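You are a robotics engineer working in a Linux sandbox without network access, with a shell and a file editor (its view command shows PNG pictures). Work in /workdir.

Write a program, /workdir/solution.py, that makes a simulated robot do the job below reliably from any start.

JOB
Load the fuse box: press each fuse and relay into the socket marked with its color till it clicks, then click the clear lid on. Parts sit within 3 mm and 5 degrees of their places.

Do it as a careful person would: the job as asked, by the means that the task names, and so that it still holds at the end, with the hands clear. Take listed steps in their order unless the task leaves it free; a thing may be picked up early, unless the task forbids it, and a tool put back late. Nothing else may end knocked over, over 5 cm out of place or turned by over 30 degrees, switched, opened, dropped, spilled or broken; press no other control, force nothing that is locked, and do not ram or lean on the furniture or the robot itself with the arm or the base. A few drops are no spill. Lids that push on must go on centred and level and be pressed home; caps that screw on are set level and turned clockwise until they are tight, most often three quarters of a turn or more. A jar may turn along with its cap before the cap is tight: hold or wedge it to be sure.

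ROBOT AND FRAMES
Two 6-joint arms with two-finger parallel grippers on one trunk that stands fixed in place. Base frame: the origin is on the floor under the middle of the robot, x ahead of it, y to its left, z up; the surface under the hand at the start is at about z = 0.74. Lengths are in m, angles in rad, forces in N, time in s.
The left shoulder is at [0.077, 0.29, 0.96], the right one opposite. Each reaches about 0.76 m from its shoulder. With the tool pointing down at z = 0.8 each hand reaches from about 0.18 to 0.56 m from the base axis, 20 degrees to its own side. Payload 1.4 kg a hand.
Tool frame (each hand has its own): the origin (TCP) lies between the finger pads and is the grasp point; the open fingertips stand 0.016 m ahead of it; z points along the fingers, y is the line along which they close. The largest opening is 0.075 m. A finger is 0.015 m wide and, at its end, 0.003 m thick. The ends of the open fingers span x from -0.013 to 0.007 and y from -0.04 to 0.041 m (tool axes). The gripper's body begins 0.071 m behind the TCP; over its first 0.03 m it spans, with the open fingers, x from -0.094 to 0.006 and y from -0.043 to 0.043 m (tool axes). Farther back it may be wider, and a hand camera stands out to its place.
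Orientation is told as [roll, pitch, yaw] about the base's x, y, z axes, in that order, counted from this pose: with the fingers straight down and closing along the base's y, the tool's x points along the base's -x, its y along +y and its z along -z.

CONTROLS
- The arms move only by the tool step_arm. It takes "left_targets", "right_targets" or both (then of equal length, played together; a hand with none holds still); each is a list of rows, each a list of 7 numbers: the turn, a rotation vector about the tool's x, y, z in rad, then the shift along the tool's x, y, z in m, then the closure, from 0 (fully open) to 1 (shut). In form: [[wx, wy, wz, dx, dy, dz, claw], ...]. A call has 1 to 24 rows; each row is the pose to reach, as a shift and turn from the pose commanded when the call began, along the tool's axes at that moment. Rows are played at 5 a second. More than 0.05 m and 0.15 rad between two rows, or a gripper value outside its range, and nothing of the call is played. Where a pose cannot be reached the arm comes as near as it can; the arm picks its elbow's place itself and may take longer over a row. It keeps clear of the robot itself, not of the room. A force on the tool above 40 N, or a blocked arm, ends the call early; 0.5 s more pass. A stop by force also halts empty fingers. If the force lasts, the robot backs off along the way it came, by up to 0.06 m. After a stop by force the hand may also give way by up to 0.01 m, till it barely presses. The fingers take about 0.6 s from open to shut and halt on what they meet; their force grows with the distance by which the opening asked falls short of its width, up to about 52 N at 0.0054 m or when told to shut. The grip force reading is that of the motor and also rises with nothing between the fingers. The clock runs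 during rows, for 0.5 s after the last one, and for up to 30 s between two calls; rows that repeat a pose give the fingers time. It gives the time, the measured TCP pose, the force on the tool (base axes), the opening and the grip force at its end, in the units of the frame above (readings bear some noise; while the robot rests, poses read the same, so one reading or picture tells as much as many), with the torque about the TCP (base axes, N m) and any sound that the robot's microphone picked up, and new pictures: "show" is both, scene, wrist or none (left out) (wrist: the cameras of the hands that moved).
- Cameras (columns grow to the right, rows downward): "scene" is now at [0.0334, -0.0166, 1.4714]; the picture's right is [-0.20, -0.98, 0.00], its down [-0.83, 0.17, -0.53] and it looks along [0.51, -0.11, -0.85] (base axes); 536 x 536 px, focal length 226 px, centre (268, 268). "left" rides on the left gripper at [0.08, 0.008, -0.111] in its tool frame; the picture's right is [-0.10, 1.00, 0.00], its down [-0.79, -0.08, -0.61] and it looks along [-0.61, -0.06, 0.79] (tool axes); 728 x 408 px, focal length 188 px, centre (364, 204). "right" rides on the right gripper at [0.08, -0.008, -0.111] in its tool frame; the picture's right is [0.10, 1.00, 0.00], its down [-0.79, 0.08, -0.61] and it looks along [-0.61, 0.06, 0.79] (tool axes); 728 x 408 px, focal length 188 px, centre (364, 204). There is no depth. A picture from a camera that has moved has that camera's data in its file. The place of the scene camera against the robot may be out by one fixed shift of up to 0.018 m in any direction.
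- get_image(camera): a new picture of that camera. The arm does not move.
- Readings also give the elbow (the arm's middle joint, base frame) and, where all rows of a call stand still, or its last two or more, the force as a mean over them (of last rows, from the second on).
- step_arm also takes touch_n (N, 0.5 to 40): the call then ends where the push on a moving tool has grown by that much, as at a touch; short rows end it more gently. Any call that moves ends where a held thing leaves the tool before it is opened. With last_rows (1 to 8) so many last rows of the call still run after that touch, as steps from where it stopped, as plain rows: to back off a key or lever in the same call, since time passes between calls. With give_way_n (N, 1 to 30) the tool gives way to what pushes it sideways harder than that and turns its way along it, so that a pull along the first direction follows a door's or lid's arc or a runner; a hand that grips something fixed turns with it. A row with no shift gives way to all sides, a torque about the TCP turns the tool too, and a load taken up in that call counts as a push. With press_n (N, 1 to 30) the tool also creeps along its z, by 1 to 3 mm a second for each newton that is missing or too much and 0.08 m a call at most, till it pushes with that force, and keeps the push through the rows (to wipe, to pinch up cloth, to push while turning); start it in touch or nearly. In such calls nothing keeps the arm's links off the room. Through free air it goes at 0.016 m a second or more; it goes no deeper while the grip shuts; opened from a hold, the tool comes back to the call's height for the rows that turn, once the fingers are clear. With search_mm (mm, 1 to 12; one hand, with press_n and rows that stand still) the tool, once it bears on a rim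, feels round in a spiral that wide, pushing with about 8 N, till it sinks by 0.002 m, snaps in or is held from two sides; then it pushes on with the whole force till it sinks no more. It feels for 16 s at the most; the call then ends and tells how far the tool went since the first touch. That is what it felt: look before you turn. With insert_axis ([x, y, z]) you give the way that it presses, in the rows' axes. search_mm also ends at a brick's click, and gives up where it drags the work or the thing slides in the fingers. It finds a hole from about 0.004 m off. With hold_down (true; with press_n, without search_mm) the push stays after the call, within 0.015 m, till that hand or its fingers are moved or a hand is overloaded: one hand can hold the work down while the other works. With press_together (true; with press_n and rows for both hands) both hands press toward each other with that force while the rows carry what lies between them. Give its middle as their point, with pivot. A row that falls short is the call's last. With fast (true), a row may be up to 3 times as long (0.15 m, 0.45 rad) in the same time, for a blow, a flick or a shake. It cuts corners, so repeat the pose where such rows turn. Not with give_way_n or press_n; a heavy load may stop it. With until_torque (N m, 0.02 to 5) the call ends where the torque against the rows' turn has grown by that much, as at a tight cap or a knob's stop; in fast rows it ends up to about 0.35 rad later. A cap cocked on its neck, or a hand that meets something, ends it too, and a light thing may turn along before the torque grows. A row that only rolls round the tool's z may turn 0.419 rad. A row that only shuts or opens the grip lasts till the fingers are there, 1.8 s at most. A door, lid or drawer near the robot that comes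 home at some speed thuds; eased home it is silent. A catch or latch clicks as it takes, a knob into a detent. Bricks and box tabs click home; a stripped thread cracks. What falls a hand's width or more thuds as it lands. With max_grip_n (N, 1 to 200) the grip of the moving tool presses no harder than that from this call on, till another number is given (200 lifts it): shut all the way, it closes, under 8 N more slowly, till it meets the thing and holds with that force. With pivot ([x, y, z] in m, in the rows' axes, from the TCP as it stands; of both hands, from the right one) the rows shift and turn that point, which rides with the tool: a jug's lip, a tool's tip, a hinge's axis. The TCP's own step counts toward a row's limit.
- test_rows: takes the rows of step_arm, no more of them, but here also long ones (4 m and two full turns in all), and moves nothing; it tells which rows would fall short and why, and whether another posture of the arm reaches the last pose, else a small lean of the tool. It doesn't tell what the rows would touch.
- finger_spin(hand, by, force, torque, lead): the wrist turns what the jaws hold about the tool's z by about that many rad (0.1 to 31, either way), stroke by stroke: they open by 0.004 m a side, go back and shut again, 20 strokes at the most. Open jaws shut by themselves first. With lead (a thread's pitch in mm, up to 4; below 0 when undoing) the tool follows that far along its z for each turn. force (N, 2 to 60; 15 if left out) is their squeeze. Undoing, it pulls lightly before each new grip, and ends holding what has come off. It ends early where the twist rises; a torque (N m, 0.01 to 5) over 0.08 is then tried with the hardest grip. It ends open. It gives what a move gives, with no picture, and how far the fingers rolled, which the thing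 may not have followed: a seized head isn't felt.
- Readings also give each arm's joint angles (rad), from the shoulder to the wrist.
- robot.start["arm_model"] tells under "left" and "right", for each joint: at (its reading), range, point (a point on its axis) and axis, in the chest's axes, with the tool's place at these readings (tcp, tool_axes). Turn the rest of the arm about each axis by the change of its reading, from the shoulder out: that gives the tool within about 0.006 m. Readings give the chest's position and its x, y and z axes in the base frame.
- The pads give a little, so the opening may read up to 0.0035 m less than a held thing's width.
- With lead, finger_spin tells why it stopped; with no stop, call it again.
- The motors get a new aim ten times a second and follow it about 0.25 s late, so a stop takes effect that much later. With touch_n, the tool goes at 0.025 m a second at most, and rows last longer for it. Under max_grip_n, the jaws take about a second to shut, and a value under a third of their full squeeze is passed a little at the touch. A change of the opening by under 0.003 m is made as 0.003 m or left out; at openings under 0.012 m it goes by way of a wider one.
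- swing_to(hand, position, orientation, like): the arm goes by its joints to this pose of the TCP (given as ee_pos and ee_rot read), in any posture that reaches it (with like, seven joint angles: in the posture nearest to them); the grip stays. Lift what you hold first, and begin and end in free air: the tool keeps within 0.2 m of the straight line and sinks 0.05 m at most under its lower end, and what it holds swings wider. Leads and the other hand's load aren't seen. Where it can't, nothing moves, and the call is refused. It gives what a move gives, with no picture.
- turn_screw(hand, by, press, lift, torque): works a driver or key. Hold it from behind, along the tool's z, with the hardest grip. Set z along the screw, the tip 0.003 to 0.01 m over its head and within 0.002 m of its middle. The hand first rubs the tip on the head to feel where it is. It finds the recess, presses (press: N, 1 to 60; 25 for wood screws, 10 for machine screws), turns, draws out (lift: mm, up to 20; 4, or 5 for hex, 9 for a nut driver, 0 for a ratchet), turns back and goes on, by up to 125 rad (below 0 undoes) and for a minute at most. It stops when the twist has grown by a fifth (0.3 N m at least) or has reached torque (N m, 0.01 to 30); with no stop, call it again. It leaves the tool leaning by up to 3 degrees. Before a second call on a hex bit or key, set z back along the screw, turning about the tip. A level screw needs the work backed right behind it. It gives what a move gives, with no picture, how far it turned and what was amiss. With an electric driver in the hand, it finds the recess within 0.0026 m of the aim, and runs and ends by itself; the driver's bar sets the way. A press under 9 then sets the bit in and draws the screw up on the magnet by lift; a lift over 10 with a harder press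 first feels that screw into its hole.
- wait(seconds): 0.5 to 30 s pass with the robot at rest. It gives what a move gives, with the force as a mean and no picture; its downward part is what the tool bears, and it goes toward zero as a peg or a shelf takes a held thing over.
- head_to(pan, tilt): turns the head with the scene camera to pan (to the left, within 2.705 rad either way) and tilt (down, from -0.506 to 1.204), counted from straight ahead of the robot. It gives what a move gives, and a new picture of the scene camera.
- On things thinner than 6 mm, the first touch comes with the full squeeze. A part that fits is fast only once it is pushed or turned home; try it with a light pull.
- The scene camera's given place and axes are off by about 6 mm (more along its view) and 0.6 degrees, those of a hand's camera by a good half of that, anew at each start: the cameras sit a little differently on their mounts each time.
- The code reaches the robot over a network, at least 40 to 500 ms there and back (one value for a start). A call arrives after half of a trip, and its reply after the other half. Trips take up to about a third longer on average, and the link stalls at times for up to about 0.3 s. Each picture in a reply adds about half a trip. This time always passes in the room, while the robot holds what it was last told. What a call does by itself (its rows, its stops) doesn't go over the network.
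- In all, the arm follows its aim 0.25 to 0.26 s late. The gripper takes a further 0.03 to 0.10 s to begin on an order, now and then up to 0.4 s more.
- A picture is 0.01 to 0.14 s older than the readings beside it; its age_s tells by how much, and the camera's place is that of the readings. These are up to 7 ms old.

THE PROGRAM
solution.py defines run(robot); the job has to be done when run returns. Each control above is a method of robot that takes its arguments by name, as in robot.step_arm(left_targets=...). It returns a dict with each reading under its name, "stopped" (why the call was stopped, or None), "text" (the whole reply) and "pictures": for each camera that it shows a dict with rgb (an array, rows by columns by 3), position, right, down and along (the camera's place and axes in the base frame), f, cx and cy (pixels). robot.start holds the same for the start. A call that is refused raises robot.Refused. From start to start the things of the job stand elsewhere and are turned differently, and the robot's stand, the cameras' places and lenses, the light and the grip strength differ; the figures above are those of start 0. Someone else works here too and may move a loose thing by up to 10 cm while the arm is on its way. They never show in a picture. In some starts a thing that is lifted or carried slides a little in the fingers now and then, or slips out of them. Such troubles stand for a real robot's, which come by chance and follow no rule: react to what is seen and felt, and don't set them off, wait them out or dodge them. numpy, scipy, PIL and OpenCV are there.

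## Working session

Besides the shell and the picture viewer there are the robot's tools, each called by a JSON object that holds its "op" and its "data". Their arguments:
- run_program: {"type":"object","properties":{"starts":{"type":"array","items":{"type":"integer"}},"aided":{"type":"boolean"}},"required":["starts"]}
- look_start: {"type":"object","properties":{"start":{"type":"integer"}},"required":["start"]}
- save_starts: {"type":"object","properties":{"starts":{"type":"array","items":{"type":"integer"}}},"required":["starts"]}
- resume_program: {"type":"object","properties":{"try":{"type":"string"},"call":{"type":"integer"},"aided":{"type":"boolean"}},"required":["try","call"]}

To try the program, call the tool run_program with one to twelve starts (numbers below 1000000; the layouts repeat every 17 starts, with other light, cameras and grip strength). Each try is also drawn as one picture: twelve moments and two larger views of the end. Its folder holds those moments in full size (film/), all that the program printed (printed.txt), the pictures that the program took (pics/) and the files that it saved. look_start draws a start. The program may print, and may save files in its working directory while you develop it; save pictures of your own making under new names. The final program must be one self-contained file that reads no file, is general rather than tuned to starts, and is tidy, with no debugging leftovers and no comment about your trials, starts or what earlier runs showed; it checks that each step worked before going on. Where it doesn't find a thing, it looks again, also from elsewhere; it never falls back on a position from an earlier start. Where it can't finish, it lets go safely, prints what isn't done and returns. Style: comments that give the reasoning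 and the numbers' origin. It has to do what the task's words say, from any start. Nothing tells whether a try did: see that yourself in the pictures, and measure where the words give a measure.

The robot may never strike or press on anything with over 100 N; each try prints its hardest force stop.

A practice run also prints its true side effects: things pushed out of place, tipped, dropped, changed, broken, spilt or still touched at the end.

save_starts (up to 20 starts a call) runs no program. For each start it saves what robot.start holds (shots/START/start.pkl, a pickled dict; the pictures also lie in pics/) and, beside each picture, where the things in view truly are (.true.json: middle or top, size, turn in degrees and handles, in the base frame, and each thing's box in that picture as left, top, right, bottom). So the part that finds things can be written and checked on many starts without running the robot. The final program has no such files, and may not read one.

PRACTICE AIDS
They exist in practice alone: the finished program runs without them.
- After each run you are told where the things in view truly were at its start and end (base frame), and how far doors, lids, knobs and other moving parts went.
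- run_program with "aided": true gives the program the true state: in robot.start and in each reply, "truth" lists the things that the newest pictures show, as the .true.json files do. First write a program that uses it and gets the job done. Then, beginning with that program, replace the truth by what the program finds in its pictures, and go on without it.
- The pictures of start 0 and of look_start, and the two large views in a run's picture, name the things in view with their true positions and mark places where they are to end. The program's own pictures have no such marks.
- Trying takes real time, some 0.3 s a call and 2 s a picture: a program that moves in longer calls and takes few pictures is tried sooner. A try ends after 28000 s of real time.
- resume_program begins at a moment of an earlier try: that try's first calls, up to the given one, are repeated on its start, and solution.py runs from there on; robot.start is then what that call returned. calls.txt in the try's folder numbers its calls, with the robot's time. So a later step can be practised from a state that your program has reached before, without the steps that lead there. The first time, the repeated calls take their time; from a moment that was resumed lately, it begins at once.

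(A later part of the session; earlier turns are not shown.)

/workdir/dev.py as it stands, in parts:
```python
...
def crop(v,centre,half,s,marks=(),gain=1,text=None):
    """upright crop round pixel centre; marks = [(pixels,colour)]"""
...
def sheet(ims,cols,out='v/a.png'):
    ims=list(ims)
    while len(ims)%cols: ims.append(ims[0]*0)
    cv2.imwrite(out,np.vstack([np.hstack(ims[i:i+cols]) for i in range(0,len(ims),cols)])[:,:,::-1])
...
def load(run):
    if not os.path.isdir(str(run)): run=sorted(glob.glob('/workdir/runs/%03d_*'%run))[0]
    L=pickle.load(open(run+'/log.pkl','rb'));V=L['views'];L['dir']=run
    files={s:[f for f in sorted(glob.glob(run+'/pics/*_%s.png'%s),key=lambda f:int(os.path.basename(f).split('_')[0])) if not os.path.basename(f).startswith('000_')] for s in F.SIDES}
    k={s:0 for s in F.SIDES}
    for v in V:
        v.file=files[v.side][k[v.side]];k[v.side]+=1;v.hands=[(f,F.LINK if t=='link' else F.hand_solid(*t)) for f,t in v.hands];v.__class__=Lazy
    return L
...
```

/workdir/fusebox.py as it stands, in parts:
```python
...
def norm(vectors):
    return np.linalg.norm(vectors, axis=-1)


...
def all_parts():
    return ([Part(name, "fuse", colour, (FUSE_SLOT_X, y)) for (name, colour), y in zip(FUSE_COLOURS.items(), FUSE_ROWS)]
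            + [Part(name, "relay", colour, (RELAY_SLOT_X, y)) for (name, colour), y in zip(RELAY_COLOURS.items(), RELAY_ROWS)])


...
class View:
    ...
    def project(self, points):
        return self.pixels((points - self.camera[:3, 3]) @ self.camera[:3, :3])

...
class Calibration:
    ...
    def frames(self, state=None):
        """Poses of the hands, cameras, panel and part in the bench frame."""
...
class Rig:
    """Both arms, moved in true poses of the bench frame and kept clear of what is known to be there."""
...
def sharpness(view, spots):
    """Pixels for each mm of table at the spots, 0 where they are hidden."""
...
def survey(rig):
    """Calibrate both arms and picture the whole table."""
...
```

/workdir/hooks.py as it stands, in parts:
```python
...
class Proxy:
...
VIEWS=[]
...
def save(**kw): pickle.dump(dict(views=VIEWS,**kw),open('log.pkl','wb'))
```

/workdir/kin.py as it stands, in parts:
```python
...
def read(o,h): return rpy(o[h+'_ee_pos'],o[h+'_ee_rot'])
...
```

```bash
cd /workdir; cat dev.py hooks.py solution.py build.sh py; ls runs/013_start1; cat runs/013_start1/calls.txt | tail -30; tail -50 runs/013_start1/printed.txt
```

```text
import sys;sys.path.insert(0,'/workdir')
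import fusebox as F,numpy as np,cv2,pickle
np.set_printoptions(precision=1,suppress=True,linewidth=200)
def crop(v,centre,half,s,marks=(),gain=1,text=None):
    """upright crop round pixel centre; marks = [(pixels,colour)]"""
    hx,hy=(half,half) if np.isscalar(half) else half
    c=np.array(centre,float);A=np.array([[-s,0,(c[0]-.5+hx)*s-.5],[0,-s,(c[1]-.5+hy)*s-.5]])
    im=cv2.warpAffine(np.clip(v.rgb*float(gain),0,255).astype(np.uint8),A,(int(2*hx*s),int(2*hy*s)),flags=cv2.INTER_CUBIC)
    for u,col in marks:
        for p in np.reshape(u,(-1,2)):
            q=((c+[hx,hy]-p)*s-.5)
            if abs(q).max()<1e4: cv2.circle(im,tuple((q*16).round().astype(int).tolist()),12,col,-1,cv2.LINE_AA,4)
    if text: cv2.putText(im,text,(2,12),cv2.FONT_HERSHEY_SIMPLEX,.4,(0,0,0),3);cv2.putText(im,text,(2,12),cv2.FONT_HERSHEY_SIMPLEX,.4,(255,255,0),1)
    return im
def sheet(ims,cols,out='v/a.png'):
    ims=list(ims)
    while len(ims)%cols: ims.append(ims[0]*0)
    cv2.imwrite(out,np.vstack([np.hstack(ims[i:i+cols]) for i in range(0,len(ims),cols)])[:,:,::-1])
import glob,os
def load(run):
    if not os.path.isdir(str(run)): run=sorted(glob.glob('/workdir/runs/%03d_*'%run))[0]
    L=pickle.load(open(run+'/log.pkl','rb'));V=L['views'];L['dir']=run
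    files={s:[f for f in sorted(glob.glob(run+'/pics/*_%s.png'%s),key=lambda f:int(os.path.basename(f).split('_')[0])) if not os.path.basename(f).startswith('000_')] for s in F.SIDES}
    k={s:0 for s in F.SIDES}
    for v in V:
        v.file=files[v.side][k[v.side]];k[v.side]+=1;v.hands=[(f,F.LINK if t=='link' else F.hand_solid(*t)) for f,t in v.hands];v.__class__=Lazy
    return L
class Lazy(F.View):
    @property
    def rgb(s):
        if s.__dict__.get('rgb') is None: s.__dict__['rgb']=np.ascontiguousarray(cv2.imread(s.file)[:,:,::-1])
        return s.__dict__['rgb']
"""dev only: logging round the robot"""
import sys,time,pickle,copy,traceback;sys.path.insert(0,'/workdir')
import fusebox as F,numpy as np
np.set_printoptions(precision=1,suppress=True,linewidth=200)
class Proxy:
    def __init__(s,robot): s.r=robot;s.Refused=robot.Refused;s.start=robot.start;s.n=0;s.t=0;s.truth={};s.calls=[];s.note(robot.start)
    def note(s,o):
        s.t=o.get('t',s.t);s.last=o
        for x in o.get('truth') or []: s.truth[x['name']]=x
    def __getattr__(s,k):
        f=getattr(s.r,k)
        def g(**kw):
            o=f(**kw);s.n+=1;s.note(o)
            if o.get('stopped') or 'out of reach' in o['text'] or 'click' in o['text'] or 'thud' in o['text']:
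                print('   [%d t=%.0f]'%(s.n,s.t),[l[:170] for l in o['text'].split('\n') if any(w in l for w in('stopped','out of reach','sound','click','thud'))])
            return o
        return g
def strip(v):
    v=copy.copy(v);v.rgb=None;v.hands=[(f,s.tag) for f,s in v.hands if hasattr(s,'tag')];return v
VIEWS=[]
_hs=F.hand_solid
def hs(*a):
    s=_hs(*a);s.tag=a;return s
F.hand_solid=hs;F.LINK.tag='link'
_look=F.Rig.look
def look(rig,side,*a,**k):
    before=rig.frames[side];v=_look(rig,side,*a,**k);v.n=rig.robot.n;v.innov=F.twist(F.inv(before)@rig.frames[side])*1e3
    v.frames={k:np.array(x) for k,x in rig.frames.items()};v.open={s:h.opening for s,h in rig.hands.items()}
    VIEWS.append(strip(v));return v
F.Rig.look=look
def save(**kw): pickle.dump(dict(views=VIEWS,**kw),open('log.pkl','wb'))
import sys;sys.path.insert(0,'/workdir')
from hooks import *
from fusebox import shift,turn,inv,MM,DEG,UP
def run(robot):
    robot=Proxy(robot)
    try: main(robot)
    finally: save(truth=robot.truth)
def main(robot):
    rig=F.Rig(robot);side='right';h=rig.hands[side];F.park(rig,'left');F.calibrate(rig,side);rig.unseen=[]
    part=F.all_parts()[2];P=shift(np.array([10,201,-26+10.8])*MM)
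    G=turn(1,-20*DEG)@F.TOOL_DOWN@shift(np.array([3,0,-10])*MM)
    rig.grip(side,.022);rig.travel(side,rig.angles(side,shift(UP*.03)@P@G));rig.look(side);rig.settle(side,P@G)
    o=rig.grip(side,0);v=rig.look(side)
    part.pose=inv(rig.frames[side])@P;h.held=part
    rig.slide(side,shift(UP*.06)@rig.frames[side],.3)
    def at(dx,dy,dz): return rig.frames['panel']@shift(np.array([dx,dy,dz+12.5])*MM)@part.socket@inv(part.pose)
    def err(): 
        T=inv(rig.frames['panel']@part.socket)@rig.frames[side]@part.pose;return np.r_[F.twist(T)[:3]/DEG,F.apply(T,np.array([[0,0,-.0233]]))[0]*1e3+[0,0,10.8]]
    rig.travel(side,rig.angles(side,at(0,0,25)));rig.look(side)
    rig.settle(side,at(0,0,3.5));rig.look(side);rig.settle(side,at(0,0,2.5),(.0007,.0005,.001));print(err())
    rig.slide(side,at(0,0,-4),.1);print(err(),h.force)
    K=np.array([150,150,150,40,15,15.]);q0=F.inverse(side,h.aim);J=F.jacobian(side,rig.calibration.q[side]);print('J',J[5]*1e3)
    for f in (3,6,9,12,16,20,24,28,32):
        a=q0-J[5]*f/K;o=rig.send(side,[F.forward(side,a)]*3)
        print(f,'err',err(),'F',np.array(o['right_mean force']),'dq',(a-rig.calibration.q[side])*1e3,'T',np.array(o['right_ft_torque'])*100,robot.truth['orange maxi fuse']['centre'],h.opening)
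        if o['stopped']: break
    rig.look(side);print(err(),robot.truth['orange maxi fuse'])
    rig.send(side,[F.forward(side,a+(rig.calibration.q[side]-a)*k) for k in (.3,.6,1,1)]);print(err(),h.force)
    q0=rig.calibration.q[side].copy()
    for f in (6,9,12):
        o=rig.send(side,[F.forward(side,q0+J[5]*f/K)]*3);print('pull',f,err(),o['right_mean force'])
    rig.send(side,[F.forward(side,q0)]*3)
    rig.grip(side,.018);rig.slide(side,shift(UP*.04)@rig.frames[side],.3);rig.look(side);print(robot.truth['orange maxi fuse'])
#!/bin/bash
cd /workdir; python3 - <<'P'
import glob
open('fusebox.py','w').write('\n\n'.join(open(f).read().strip('\n')+'\n' for f in sorted(glob.glob('src/*.py'))))
P
python3 -c "import fusebox"
#!/bin/bash
cd /workdir; PYTHONPATH=/workdir:$PYTHONPATH OPENBLAS_NUM_THREADS=1 exec python3 "$@"
calls.txt
film
film.png
log.pkl
pics
printed.txt
solution.py
20 41.0 s step_arm
21 42.1 s step_arm
22 42.2 s get_image
23 44.8 s step_arm
24 47.1 s step_arm
25 47.2 s get_image
26 48.9 s step_arm
27 50.1 s step_arm
28 50.2 s get_image
29 51.7 s step_arm
30 52.9 s step_arm
31 54.4 s step_arm
32 55.6 s step_arm
33 56.8 s step_arm
34 58.1 s step_arm
35 59.3 s step_arm
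36 60.6 s step_arm
37 61.8 s step_arm
38 63.1 s step_arm
39 64.3 s step_arm
40 65.5 s step_arm
41 65.7 s get_image
42 67.3 s step_arm
43 68.5 s step_arm
44 69.8 s step_arm
45 71.0 s step_arm
46 72.3 s step_arm
47 73.3 s step_arm
48 75.4 s step_arm
49 75.5 s get_image
[-0.   0.3 -0.1 -0.8 -0.2  2.1]
[-0.  -0.2  0.3  0.   0.6 -3.1] [-0.5 -0.3  2. ]
J [   0.  -416.9 -265.1  -39.5   -6.9    0.9]
3 err [-0.1 -0.3  0.3  0.1  0.1 -4.4] F [-2.2 -0.3  3.5] dq [ 0.5 25.1  7.   1.6 -5.5  2.3] T [5. 4. 0.] [0.488, -0.19, 0.809] 0.0082
6 err [-0.1 -0.3  0.3  0.   0.3 -4.8] F [-0.1  0.1  4.2] dq [-0.3 32.7 11.6  5.8 -3.9  2.8] T [ 1.  4. -2.] [0.488, -0.19, 0.809] 0.0082
9 err [-0.  -0.2  0.3 -0.3  0.4 -5.6] F [-0.  -0.3  5.4] dq [ 1.  39.5 16.4  9.6 -5.3  1.5] T [-4.  3.  1.] [0.488, -0.19, 0.808] 0.0082
12 err [-0.  -0.2  0.2 -0.9  0.1 -8.5] F [-0.7 -0.   5.5] dq [ 1.2 44.7 13.6 23.6 -3.4  3. ] T [ 1. -2. -3.] [0.487, -0.19, 0.806] 0.0082
16 err [-0.   0.   0.3 -0.9  0.3 -9.4] F [-1.6 -0.7  8.2] dq [ 1.4 51.4 25.1 23.6 -2.8  2. ] T [ 4. -2. -3.] [0.487, -0.19, 0.805] 0.0082
20 err [ -0.    0.    0.3  -1.    0.1 -10. ] F [-1.  -0.4 10.1] dq [ 2.1 61.8 30.8 29.8 -1.2  1.1] T [ 3. -2. -2.] [0.487, -0.19, 0.805] 0.0082
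24 err [ -0.1   0.2   0.3  -1.4   0.3 -11. ] F [-2.3 -1.  12.4] dq [ 0.1 69.3 40.  31.7  2.2  2.2] T [ 7. -6.  2.] [0.487, -0.19, 0.804] 0.0082
28 err [ -0.1   0.3   0.3  -1.9  -0.  -15.3] F [-0.1  0.3 12.8] dq [ 0.9 72.7 40.8 47.8  3.3  1.3] T [ 7.  5. -5.] [0.487, -0.19, 0.8] 0.0082
32 err [ -0.1   0.4   0.3  -2.1   0.  -15.7] F [-0.5 -0.5 15.1] dq [ 1.  82.5 49.1 49.8  4.7  1.2] T [ 5.  7. -3.] [0.487, -0.19, 0.8] 0.0082
[ -0.1  -0.1   0.2   0.3  -0.4 -12.9] {'name': 'orange maxi fuse', 'centre': [0.487, -0.19, 0.8], 'size': [0.009, 0.029, 0.034], 'yaw': -90.0, 'tilt': 0, 'foot_top_z': [0.783, 0.817]}
[  0.   -0.5   0.1   2.   -0.6 -11.4] [1.7 0.8 2.5]
pull 6 [  0.   -0.5   0.    2.4  -0.8 -11. ] [-1.27, 0.21, -2.2]
pull 9 [ -0.   -0.6   0.    2.5  -0.8 -10.7] [0.35, 0.43, -4.16]
pull 12 [ -0.1  -0.5  -0.    2.6  -1.  -10.5] [-1.55, 0.17, -6.47]
{'name': 'orange maxi fuse', 'centre': [0.487, -0.19, 0.8], 'size': [0.009, 0.029, 0.034], 'yaw': -90.0, 'tilt': 0, 'foot_top_z': [0.783, 0.817]}
```

```bash
cd /workdir; ls shots/0 shots/0/pics; cat shots/0/pics/*scene*.true.json | head -60; ls v; cat t/v.py; cat mont.py
```

```text
shots/0:
pics
start.pkl

shots/0/pics:
000_left.json
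000_left.png
000_left.true.json
000_right.json
000_right.png
000_right.true.json
000_scene.json
000_scene.png
000_scene.true.json
{"time_s": 0.0, "things": [{"name": "yellow maxi fuse", "centre": [0.632, 0.178, 0.744], "size": [0.009, 0.029, 0.034], "yaw": -154.0, "tilt": 90, "foot_top_z": [0.74, 0.749]}, {"name": "green maxi fuse", "centre": [0.441, 0.18, 0.744], "size": [0.009, 0.029, 0.034], "yaw": 172.0, "tilt": 90, "foot_top_z": [0.74, 0.749], "box": [183, 286, 193, 296]}, {"name": "orange maxi fuse", "centre": [0.651, -0.052, 0.759], "size": [0.009, 0.029, 0.034], "yaw": 92.0, "tilt": 90, "foot_top_z": [0.755, 0.764], "box": [238, 230, 247, 237]}, {"name": "red maxi fuse", "centre": [0.402, -0.043, 0.759], "size": [0.009, 0.029, 0.034], "yaw": -167.0, "tilt": 90, "foot_top_z": [0.755, 0.764], "box": [245, 282, 257, 292]}, {"name": "blue maxi fuse", "centre": [0.38, -0.193, 0.751], "size": [0.009, 0.029, 0.034], "yaw": -164.0, "tilt": 90, "foot_top_z": [0.74, 0.763], "box": [288, 280, 299, 291]}, {"name": "brown maxi fuse", "centre": [0.515, 0.058, 0.774], "size": [0.009, 0.029, 0.034], "yaw": -90.0, "tilt": 0, "foot_top_z": [0.757, 0.791]}, {"name": "white maxi fuse", "centre": [0.372, 0.079, 0.757], "size": [0.009, 0.029, 0.034], "yaw": 154.0, "tilt": 180, "foot_top_z": [0.74, 0.774], "box": [213, 299, 223, 305]}, {"name": "purple maxi fuse", "centre": [0.501, 0.179, 0.744], "size": [0.009, 0.029, 0.034], "yaw": 3.0, "tilt": 90, "foot_top_z": [0.74, 0.749], "box": [183, 272, 192, 282]}, {"name": "horn relay", "centre": [0.597, 0.21, 0.754], "size": [0.028, 0.028, 0.037], "yaw": 96.0, "tilt": 90, "foot_top_z": [0.74, 0.768]}, {"name": "fan relay", "centre": [0.617, -0.14, 0.769], "size": [0.028, 0.028, 0.037], "yaw": -25.0, "tilt": 90, "foot_top_z": [0.755, 0.783],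 "box": [261, 230, 269, 240]}, {"name": "pump relay", "centre": [0.656, 0.1, 0.769], "size": [0.028, 0.028, 0.037], "yaw": 68.0, "tilt": 90, "foot_top_z": [0.755, 0.783], "box": [199, 232, 211, 242]}, {"name": "fuse box lid", "centre": [0.516, -0.486, 0.786], "size": [0.242, 0.118, 0.062], "yaw": 109.0, "tilt": 0, "foot_top_z": [0.755, 0.817], "box": [324, 223, 384, 265]}, {"name": "black fuse panel", "centre": [0.505, -0.18, 0.775], "size": [0.28, 0.132, 0.04], "yaw": -90.0, "tilt": 0, "foot_top_z": [0.755, 0.795], "box": [243, 241, 313, 278]}, {"name": "fuse box parts board", "centre": [0.545, -0.18, 0.754], "size": [0.68, 0.3, 0.029], "yaw": -90.0, "tilt": 0, "foot_top_z": [0.74, 0.769], "box": [190, 213, 376, 301]}]}a.png
b.png
c.png
from dev import *
import time
class R: start=pickle.load(open('shots/0/start.pkl','rb'))
rig=F.Rig(R)
for side in F.SIDES:
    print(F.forward(side,rig.PARKED[side])[:3,3]*1e3,rig.gaps(side,np.array([rig.PARKED[side],rig.angles(side)]),rig.scenery()+rig.arm_shapes(F.other(side)))*1e3)
    t=time.time();q,C=rig.viewpoints(side,np.zeros(3),(.2,.36));print(len(q),time.time()-t,len(F.hand_shape(.075).points))
    x=F.apply(F.inv(C),np.zeros((1,3)))[:5,0];print(x[:,:2]/x[:,2:]*188+[364,204],C[:5,:3,3]*1e3)
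    for k in range(4):
        t=time.time();p=rig.route(side,q[k]);print(None if p is None else len(p),time.time()-t)
import sys, cv2, numpy as np
def mont(files,out,crop=None,s=1,cols=2,rot=True):
    ims=[]
    for f in files:
        a=cv2.imread(f) if isinstance(f,str) else f[:,:,::-1]
        if crop: a=a[crop[1]:crop[3],crop[0]:crop[2]]
        if rot: a=a[::-1,::-1]
        ims.append(cv2.resize(a,None,fx=s,fy=s,interpolation=cv2.INTER_CUBIC))
    while len(ims)%cols: ims.append(ims[0]*0)
    cv2.imwrite(out,np.vstack([np.hstack(ims[i:i+cols]) for i in range(0,len(ims),cols)]))
```

View /workdir/runs/013_start1/film.png

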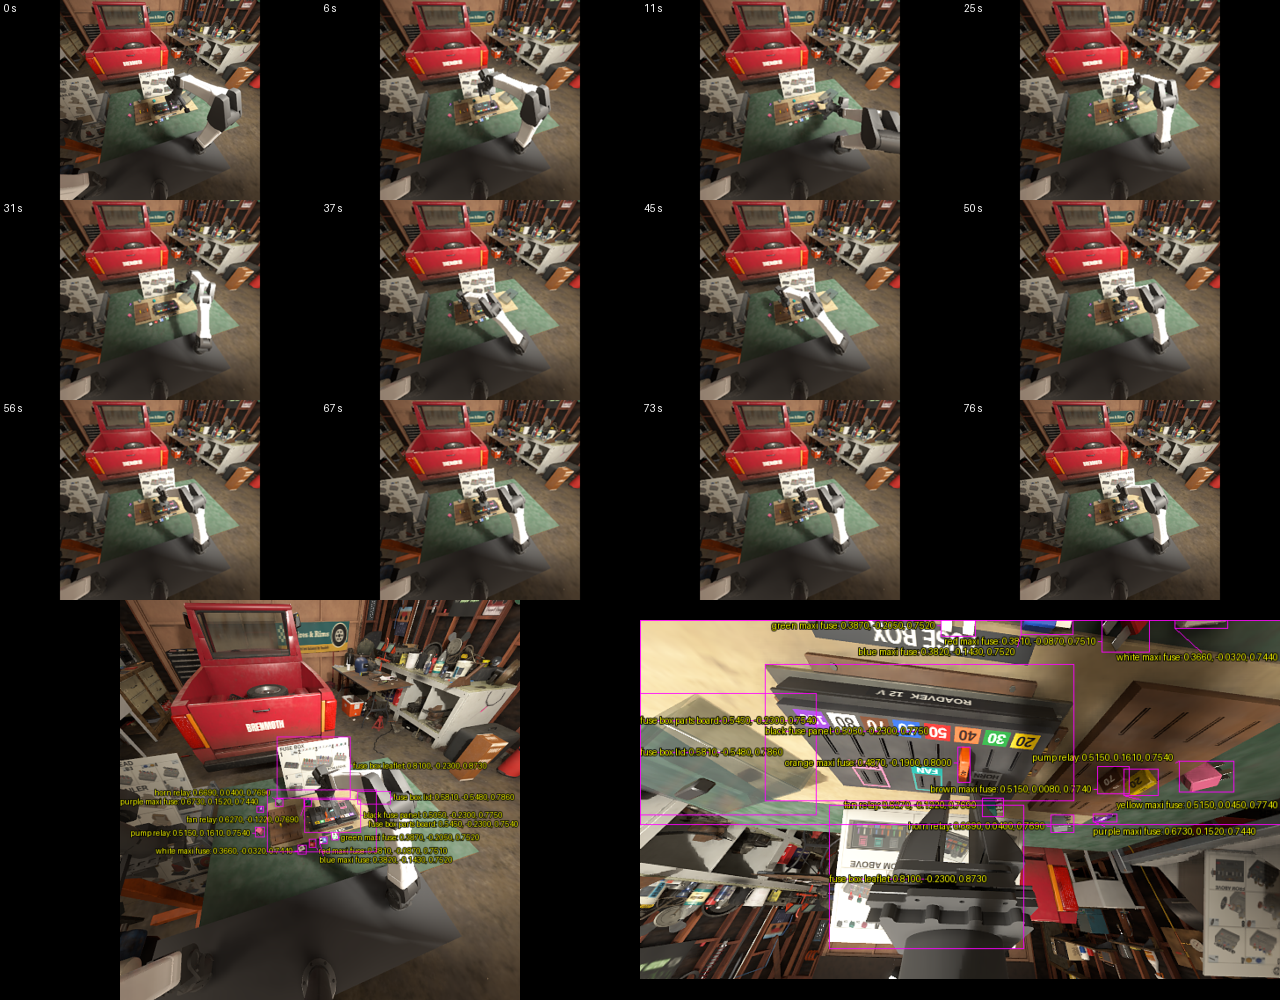

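```bash
cd /workdir; cp solution.py t/probe_insert.py; cat > solution.py <<'E'
import sys;sys.path.insert(0,'/workdir')
from hooks import *
def run(robot):
    robot=Proxy(robot)
    try: main(robot)
    finally: save(truth=robot.truth,rig=RIG)
RIG={}
def main(robot):
    rig=F.Rig(robot);t=time.process_time()
    views=F.survey(rig)
    RIG.update(frames={k:np.array(x) for k,x in rig.frames.items()},cal=rig.calibration)
    print('t',robot.t,'cpu',time.process_time()-t,len(views),len(VIEWS))
    print([(v.side[0],round(v.found.get('panel',0),1),round(v.found.get('bench',0),1),round(float(F.norm(v.innov[3:])),1)) for v in VIEWS].__repr__().replace('np.float64',''))
E
cat >> hooks.py <<'E'
E
python3 - <<'E'
import re
s=open('/workdir/hooks.py').read()
s=s.replace("""            if o.get('stopped') or""","""            new=set(o)-KEYS
            if new: KEYS.update(new);print('   new keys',{k:o[k] for k in new}) if s.n>3 else 0
            if o.get('stopped') or""").replace("class Proxy:","KEYS=set()\nclass Proxy:")
open('/workdir/hooks.py','w').write(s)
E
./build.sh
```

```text
(no output)
```

{"op": "run_program", "data": {"starts": [0,2,4,5], "aided": true}}

```text
start 0: the program ran to its end; ended at 108 s after 48 calls; force stops 0; side effects: none; picture: runs/014_start0/film.png
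truly, at the start (base frame, m): yellow maxi fuse middle [0.632, 0.178, 0.744], turned -154.0 degrees; green maxi fuse middle [0.441, 0.18, 0.744], turned 172.0 degrees; orange maxi fuse middle [0.651, -0.052, 0.759], turned 92.0 degrees; red maxi fuse middle [0.402, -0.043, 0.759], turned -167.0 degrees; blue maxi fuse middle [0.38, -0.193, 0.751], turned -164.0 degrees; brown maxi fuse middle [0.515, 0.058, 0.774], turned -90.0 degrees; white maxi fuse middle [0.372, 0.079, 0.757], turned 154.0 degrees; purple maxi fuse middle [0.501, 0.179, 0.744], turned 3.0 degrees; horn relay middle [0.597, 0.21, 0.754], turned 96.0 degrees; fan relay middle [0.617, -0.14, 0.769], turned -25.0 degrees; pump relay middle [0.656, 0.1, 0.769], turned 68.0 degrees; fuse box lid middle [0.516, -0.486, 0.786], turned 109.0 degrees; black fuse panel middle [0.505, -0.18, 0.775], turned -90.0 degrees; fuse box parts board middle [0.545, -0.18, 0.754], turned -90.0 degrees
truly, at the end (base frame, m): yellow maxi fuse middle [0.632, 0.178, 0.744], turned -154.0 degrees; green maxi fuse middle [0.441, 0.18, 0.744], turned 172.0 degrees; orange maxi fuse middle [0.651, -0.052, 0.759], turned 92.0 degrees; red maxi fuse middle [0.402, -0.043, 0.759], turned -167.0 degrees; blue maxi fuse middle [0.38, -0.193, 0.751], turned -164.0 degrees; brown maxi fuse middle [0.515, 0.058, 0.774], turned -90.0 degrees; white maxi fuse middle [0.372, 0.079, 0.757], turned 154.0 degrees; purple maxi fuse middle [0.501, 0.179, 0.744], turned 3.0 degrees; horn relay middle [0.597, 0.21, 0.754], turned 96.0 degrees; fan relay middle [0.617, -0.14, 0.769], turned -25.0 degrees; pump relay middle [0.656, 0.1, 0.769], turned 68.0 degrees; fuse box lid middle [0.516, -0.486, 0.786], turned 109.0 degrees;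 black fuse panel middle [0.505, -0.18, 0.775], turned -90.0 degrees; fuse box parts board middle [0.545, -0.18, 0.754], turned -90.0 degrees
   new keys {"right joints allow a turn about the tool's z of": [1.745, -2.443]}
   new keys {'taken': ''}
t 107.6 cpu 5.763850661999999 19 19
[('r', (1.0), (0.9), 60.4), ('r', (1.0), (0.9), 4.8), ('r', (0.9), (0.7), 8.4), ('r', (0.9), (0.5), 1.8), ('r', 0, (0.8), 1.8), ('r', (1.0), (1.0), 1.9), ('r', (0.9), (0.8), 0.6), ('r', 0, (0.8), 1.1), ('r', (0.8), (0.7), 1.2), ('r', 0, (1.0), 1.4), ('l', (0.9), (0.8), 12.8), ('l', (0.9), (0.8), 11.6), ('l', (0.8), (0.8), 5.9), ('l', (0.9), (0.6), 1.8), ('l', 0, (0.7), 2.4), ('l', 0, 0, 0.0), ('l', 0, (0.8), 2.3), ('l', 0, (0.8), 2.1), ('l', 0, (0.5), 0.1)]

start 2: the program ran to its end; ended at 97 s after 46 calls; force stops 0; side effects: none; picture: runs/014_start2/film.png
truly, at the start (base frame, m): yellow maxi fuse middle [0.515, 0.195, 0.774], turned -90.0 degrees; green maxi fuse middle [0.341, 0.139, 0.744], turned -11.0 degrees; orange maxi fuse middle [0.658, -0.079, 0.759], turned -97.0 degrees; red maxi fuse middle [0.365, 0.129, 0.749], turned 179.0 degrees; blue maxi fuse middle [0.394, -0.059, 0.759], turned -168.0 degrees; brown maxi fuse middle [0.515, 0.158, 0.774], turned -90.0 degrees; white maxi fuse middle [0.38, 0.035, 0.752], turned 159.0 degrees; purple maxi fuse middle [0.521, 0.284, 0.744], turned 140.0 degrees; horn relay middle [0.69, 0.226, 0.769], turned -7.0 degrees; fan relay middle [0.602, 0.041, 0.769], turned 23.0 degrees; pump relay middle [0.676, 0.168, 0.769], turned -54.0 degrees; fuse box lid middle [0.519, -0.433, 0.785], turned -114.0 degrees; black fuse panel middle [0.505, -0.08, 0.775], turned -90.0 degrees; fuse box parts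 board middle [0.545, -0.08, 0.754], turned -90.0 degrees
truly, at the end (base frame, m): yellow maxi fuse middle [0.515, 0.195, 0.774], turned -90.0 degrees; green maxi fuse middle [0.341, 0.139, 0.744], turned -11.0 degrees; orange maxi fuse middle [0.658, -0.079, 0.759], turned -97.0 degrees; red maxi fuse middle [0.365, 0.129, 0.749], turned 179.0 degrees; blue maxi fuse middle [0.394, -0.059, 0.759], turned -168.0 degrees; brown maxi fuse middle [0.515, 0.158, 0.774], turned -90.0 degrees; white maxi fuse middle [0.38, 0.035, 0.752], turned 159.0 degrees; purple maxi fuse middle [0.521, 0.284, 0.744], turned 140.0 degrees; horn relay middle [0.69, 0.226, 0.769], turned -7.0 degrees; fan relay middle [0.602, 0.041, 0.769], turned 23.0 degrees; pump relay middle [0.676, 0.168, 0.769], turned -54.0 degrees; fuse box lid middle [0.519, -0.433, 0.785], turned -114.0 degrees; black fuse panel middle [0.505, -0.08, 0.775], turned -90.0 degrees
   new keys {"right joints allow a turn about the tool's z of": [1.745, -2.443]}
   new keys {'taken': ''}
t 96.5 cpu 5.5323777530000005 18 18
[('r', (0.9), (0.8), 39.8), ('r', (0.9), (0.9), 9.3), ('r', (0.8), (0.7), 2.5), ('r', (0.9), (0.7), 0.8), ('r', 0, (0.8), 1.4), ('r', 0, 0, 0.0), ('r', 0, (0.7), 0.8), ('r', 0, (0.8), 1.3), ('r', (0.9), (0.8), 0.9), ('r', 0, 0, 0.0), ('l', (0.9), (0.8), 9.0), ('l', (0.9), (0.8), 9.3), ('l', (1.0), (0.7), 3.9), ('l', (0.9), (0.7), 2.7), ('l', (0.5), (0.7), 1.1), ('l', 0, (0.6), 2.0), ('l', 0, (0.6), 1.3), ('l', (1.0), (0.9), 0.9)]

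start 4: the program ran to its end; ended at 117 s after 47 calls; force stops 0; side effects: none; picture: runs/014_start4/film.png
truly, at the start (base frame, m): yellow maxi fuse middle [0.515, 0.095, 0.774], turned -90.0 degrees; green maxi fuse middle [0.405, -0.067, 0.759], turned -151.0 degrees; orange maxi fuse middle [0.627, -0.228, 0.759], turned 64.0 degrees; red maxi fuse middle [0.405, -0.131, 0.759], turned 145.0 degrees; blue maxi fuse middle [0.399, 0.008, 0.759], turned -168.0 degrees; brown maxi fuse middle [0.513, 0.177, 0.744], turned -15.0 degrees; white maxi fuse middle [0.361, 0.065, 0.744], turned -112.0 degrees; purple maxi fuse middle [0.515, 0.132, 0.774], turned -90.0 degrees; horn relay middle [0.753, 0.122, 0.758], turned -5.0 degrees; fan relay middle [0.67, 0.044, 0.769], turned 2.0 degrees; pump relay middle [0.65, 0.085, 0.769], turned -8.0 degrees; fuse box lid middle [0.524, -0.476, 0.786], turned 54.0 degrees; black fuse panel middle [0.505, -0.18, 0.775], turned -90.0 degrees; fuse box parts board middle [0.545, -0.18, 0.754], turned -90.0 degrees; mailer leaflet middle [0.617, 0.71, 0.913], turned -90.0 degrees
truly, at the end (base frame, m): yellow maxi fuse middle [0.515, 0.095, 0.774], turned -90.0 degrees; green maxi fuse middle [0.405, -0.067, 0.759], turned -151.0 degrees; orange maxi fuse middle [0.627, -0.228, 0.759], turned 64.0 degrees; red maxi fuse middle [0.405, -0.131, 0.759], turned 145.0 degrees; blue maxi fuse middle [0.399, 0.008, 0.759], turned -168.0 degrees; brown maxi fuse middle [0.513, 0.177, 0.744], turned -15.0 degrees; white maxi fuse middle [0.361, 0.065, 0.744], turned -112.0 degrees; purple maxi fuse middle [0.515, 0.132, 0.774], turned -90.0 degrees; horn relay middle [0.753, 0.122, 0.758],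 turned -5.0 degrees; fan relay middle [0.67, 0.044, 0.769], turned 2.0 degrees; pump relay middle [0.65, 0.085, 0.769], turned -8.0 degrees; fuse box lid middle [0.524, -0.476, 0.786], turned 54.0 degrees; black fuse panel middle [0.505, -0.18, 0.775], turned -90.0 degrees; fuse box parts board middle [0.545, -0.18, 0.754], turned -90.0 degrees
   new keys {"right joints allow a turn about the tool's z of": [1.745, -2.443]}
   new keys {'taken': ''}
t 116.6 cpu 5.679163677999999 18 18
[('r', (1.0), (0.9), 65.4), ('r', (1.0), (0.9), 4.3), ('r', (0.9), (0.8), 4.6), ('r', (0.9), (0.7), 0.9), ('r', 0, (0.7), 0.5), ('r', 0, (0.9), 0.8), ('r', 0, (0.7), 1.0), ('r', (0.9), (0.8), 1.0), ('r', 0, (0.6), 1.1), ('r', 0, (0.9), 0.5), ('l', (0.8), (0.7), 9.1), ('l', (0.9), (0.7), 1.9), ('l', (0.9), (0.8), 7.2), ('l', (0.9), (0.7), 1.5), ('l', 0, (0.6), 1.0), ('l', 0, 0, 0.0), ('l', 0, (0.5), 1.5), ('l', 0, (0.8), 1.0)]

start 5: the program ran to its end; ended at 125 s after 45 calls; force stops 0; side effects: none; picture: runs/014_start5/film.png
truly, at the start (base frame, m): yellow maxi fuse middle [0.639, 0.176, 0.744], turned -6.0 degrees; green maxi fuse middle [0.412, -0.12, 0.761], turned 180.0 degrees; red maxi fuse middle [0.411, 0.186, 0.744], turned 110.0 degrees; blue maxi fuse middle [0.405, -0.065, 0.759], turned 99.0 degrees; brown maxi fuse middle [0.515, 0.058, 0.774], turned -90.0 degrees; white maxi fuse middle [0.364, -0.032, 0.744], turned 81.0 degrees; purple maxi fuse middle [0.515, 0.132, 0.774], turned -90.0 degrees; horn relay middle [0.743, 0.078, 0.758], turned 9.0 degrees; fan relay middle [0.639, -0.05, 0.769], turned 6.0 degrees; pump relay middle [0.548, 0.199, 0.754], turned 66.0 degrees; fuse box lid middle [0.5, -0.526, 0.785], turned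 114.0 degrees; black fuse panel middle [0.505, -0.18, 0.775], turned -90.0 degrees; fuse box parts board middle [0.545, -0.18, 0.754], turned -90.0 degrees
truly, at the end (base frame, m): yellow maxi fuse middle [0.639, 0.176, 0.744], turned -6.0 degrees; green maxi fuse middle [0.412, -0.12, 0.761], turned 180.0 degrees; orange maxi fuse middle [0.679, -0.268, 0.759], turned -79.0 degrees; red maxi fuse middle [0.411, 0.186, 0.744], turned 110.0 degrees; blue maxi fuse middle [0.405, -0.065, 0.759], turned 99.0 degrees; brown maxi fuse middle [0.515, 0.058, 0.774], turned -90.0 degrees; white maxi fuse middle [0.364, -0.032, 0.744], turned 81.0 degrees; purple maxi fuse middle [0.515, 0.132, 0.774], turned -90.0 degrees; horn relay middle [0.743, 0.078, 0.758], turned 9.0 degrees; fan relay middle [0.639, -0.05, 0.769], turned 6.0 degrees; pump relay middle [0.548, 0.199, 0.754], turned 66.0 degrees; fuse box lid middle [0.5, -0.526, 0.785], turned 114.0 degrees; black fuse panel middle [0.505, -0.18, 0.775], turned -90.0 degrees; fuse box parts board middle [0.545, -0.18, 0.754], turned -90.0 degrees
   new keys {"right joints allow a turn about the tool's z of": [1.745, -2.443]}
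   new keys {'taken': ''}
t 124.7 cpu 5.482302144999999 17 17
[('r', (1.0), (0.9), 61.6), ('r', (1.0), (1.0), 5.4), ('r', (0.9), (0.8), 3.1), ('r', (0.9), (0.7), 1.2), ('r', (0.8), (0.6), 0.9), ('r', 0, (0.8), 1.9), ('r', 0, (0.8), 1.0), ('r', 0, (0.8), 1.0), ('r', (0.7), (1.0), 1.1), ('l', (0.9), (0.8), 12.3), ('l', (0.8), (0.9), 5.8), ('l', (0.8), (0.8), 4.5), ('l', (0.8), (0.6), 1.0), ('l', 0, 0, 0.0), ('l', 0, (0.6), 0.9), ('l', 0, (0.7), 4.4), ('l', 0, (0.7), 1.0)]
```

```bash
cd /workdir; cat >> dev.py <<'E'
import json
def truth_of(L):
    """true part centres in the bench frame (from the start's files and the run)"""
    n=int(L['dir'].split('start')[-1])%17;T={}
    for f in glob.glob('/workdir/shots/%d/pics/*.true.json'%n):
        for x in json.load(open(f))['things']: T[x['name']]=x
    T.update(L.get('truth') or {})
    o=np.array(T['black fuse panel']['centre'])+[0,0,.02];out={}
    for k,x in T.items(): out[k.replace('maxi ','')]=dict(x,c=np.array(x['centre'])-o)
    return out
E
cat > t/s1.py <<'E'
from dev import *
L=load('runs/014_start'+sys.argv[1]);T=truth_of(L);ims=[]
for p in F.all_parts():
    c=T[str(p)]['c'][None];sc=[F.sharpness(v,c)[0] for v in L['views']];o=np.argsort(sc)[::-1][:6]
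    for i in o:
        v=L['views'][i];ims.append(crop(v,v.project(c)[0],28,2,text='%d %.2f'%(i,sc[i])))
ims=[ims[j*6+i] for i in range(6) for j in range(11)]
sheet(ims,11)
E
./py t/s1.py 0; cp v/a.png v/b.png; ./py t/s1.py 4
```

```text
(no output)
```

View /workdir/v/b.png

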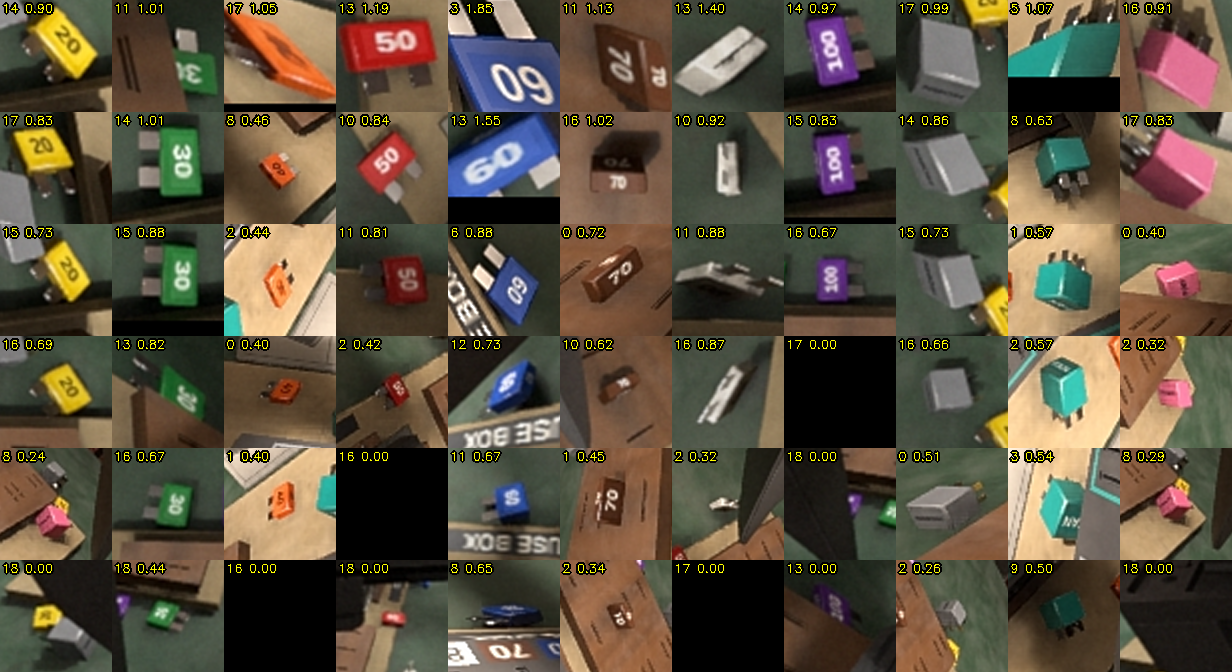

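View /workdir/v/a.png

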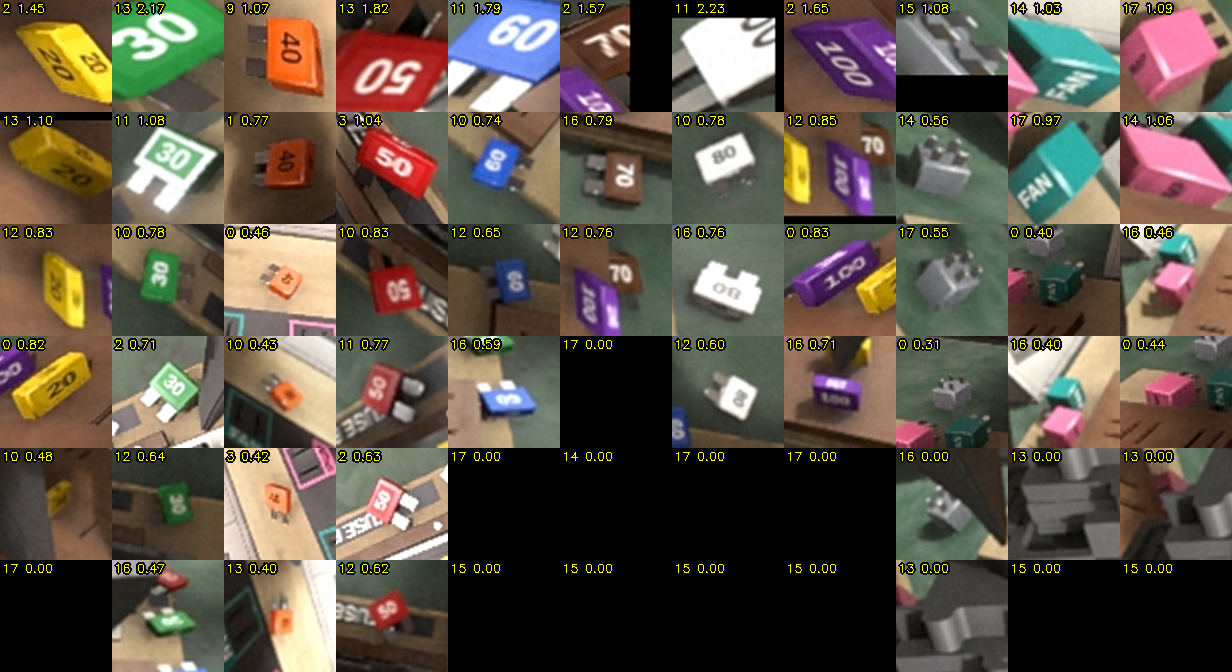

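```bash
cd /workdir; sed -i '/print(\[(v.side/d' solution.py; python3 - <<'E'
s=open('/workdir/hooks.py').read()
s=s.replace("KEYS=set()","KEYS={'taken',\"right joints allow a turn about the tool's z of\",\"left joints allow a turn about the tool's z of\"}")
open('/workdir/hooks.py','w').write(s)
E
cat solution.py
```

```text
import sys;sys.path.insert(0,'/workdir')
from hooks import *
def run(robot):
    robot=Proxy(robot)
    try: main(robot)
    finally: save(truth=robot.truth,rig=RIG)
RIG={}
def main(robot):
    rig=F.Rig(robot);t=time.process_time()
    views=F.survey(rig)
    RIG.update(frames={k:np.array(x) for k,x in rig.frames.items()},cal=rig.calibration)
    print('t',robot.t,'cpu',time.process_time()-t,len(views),len(VIEWS))
```

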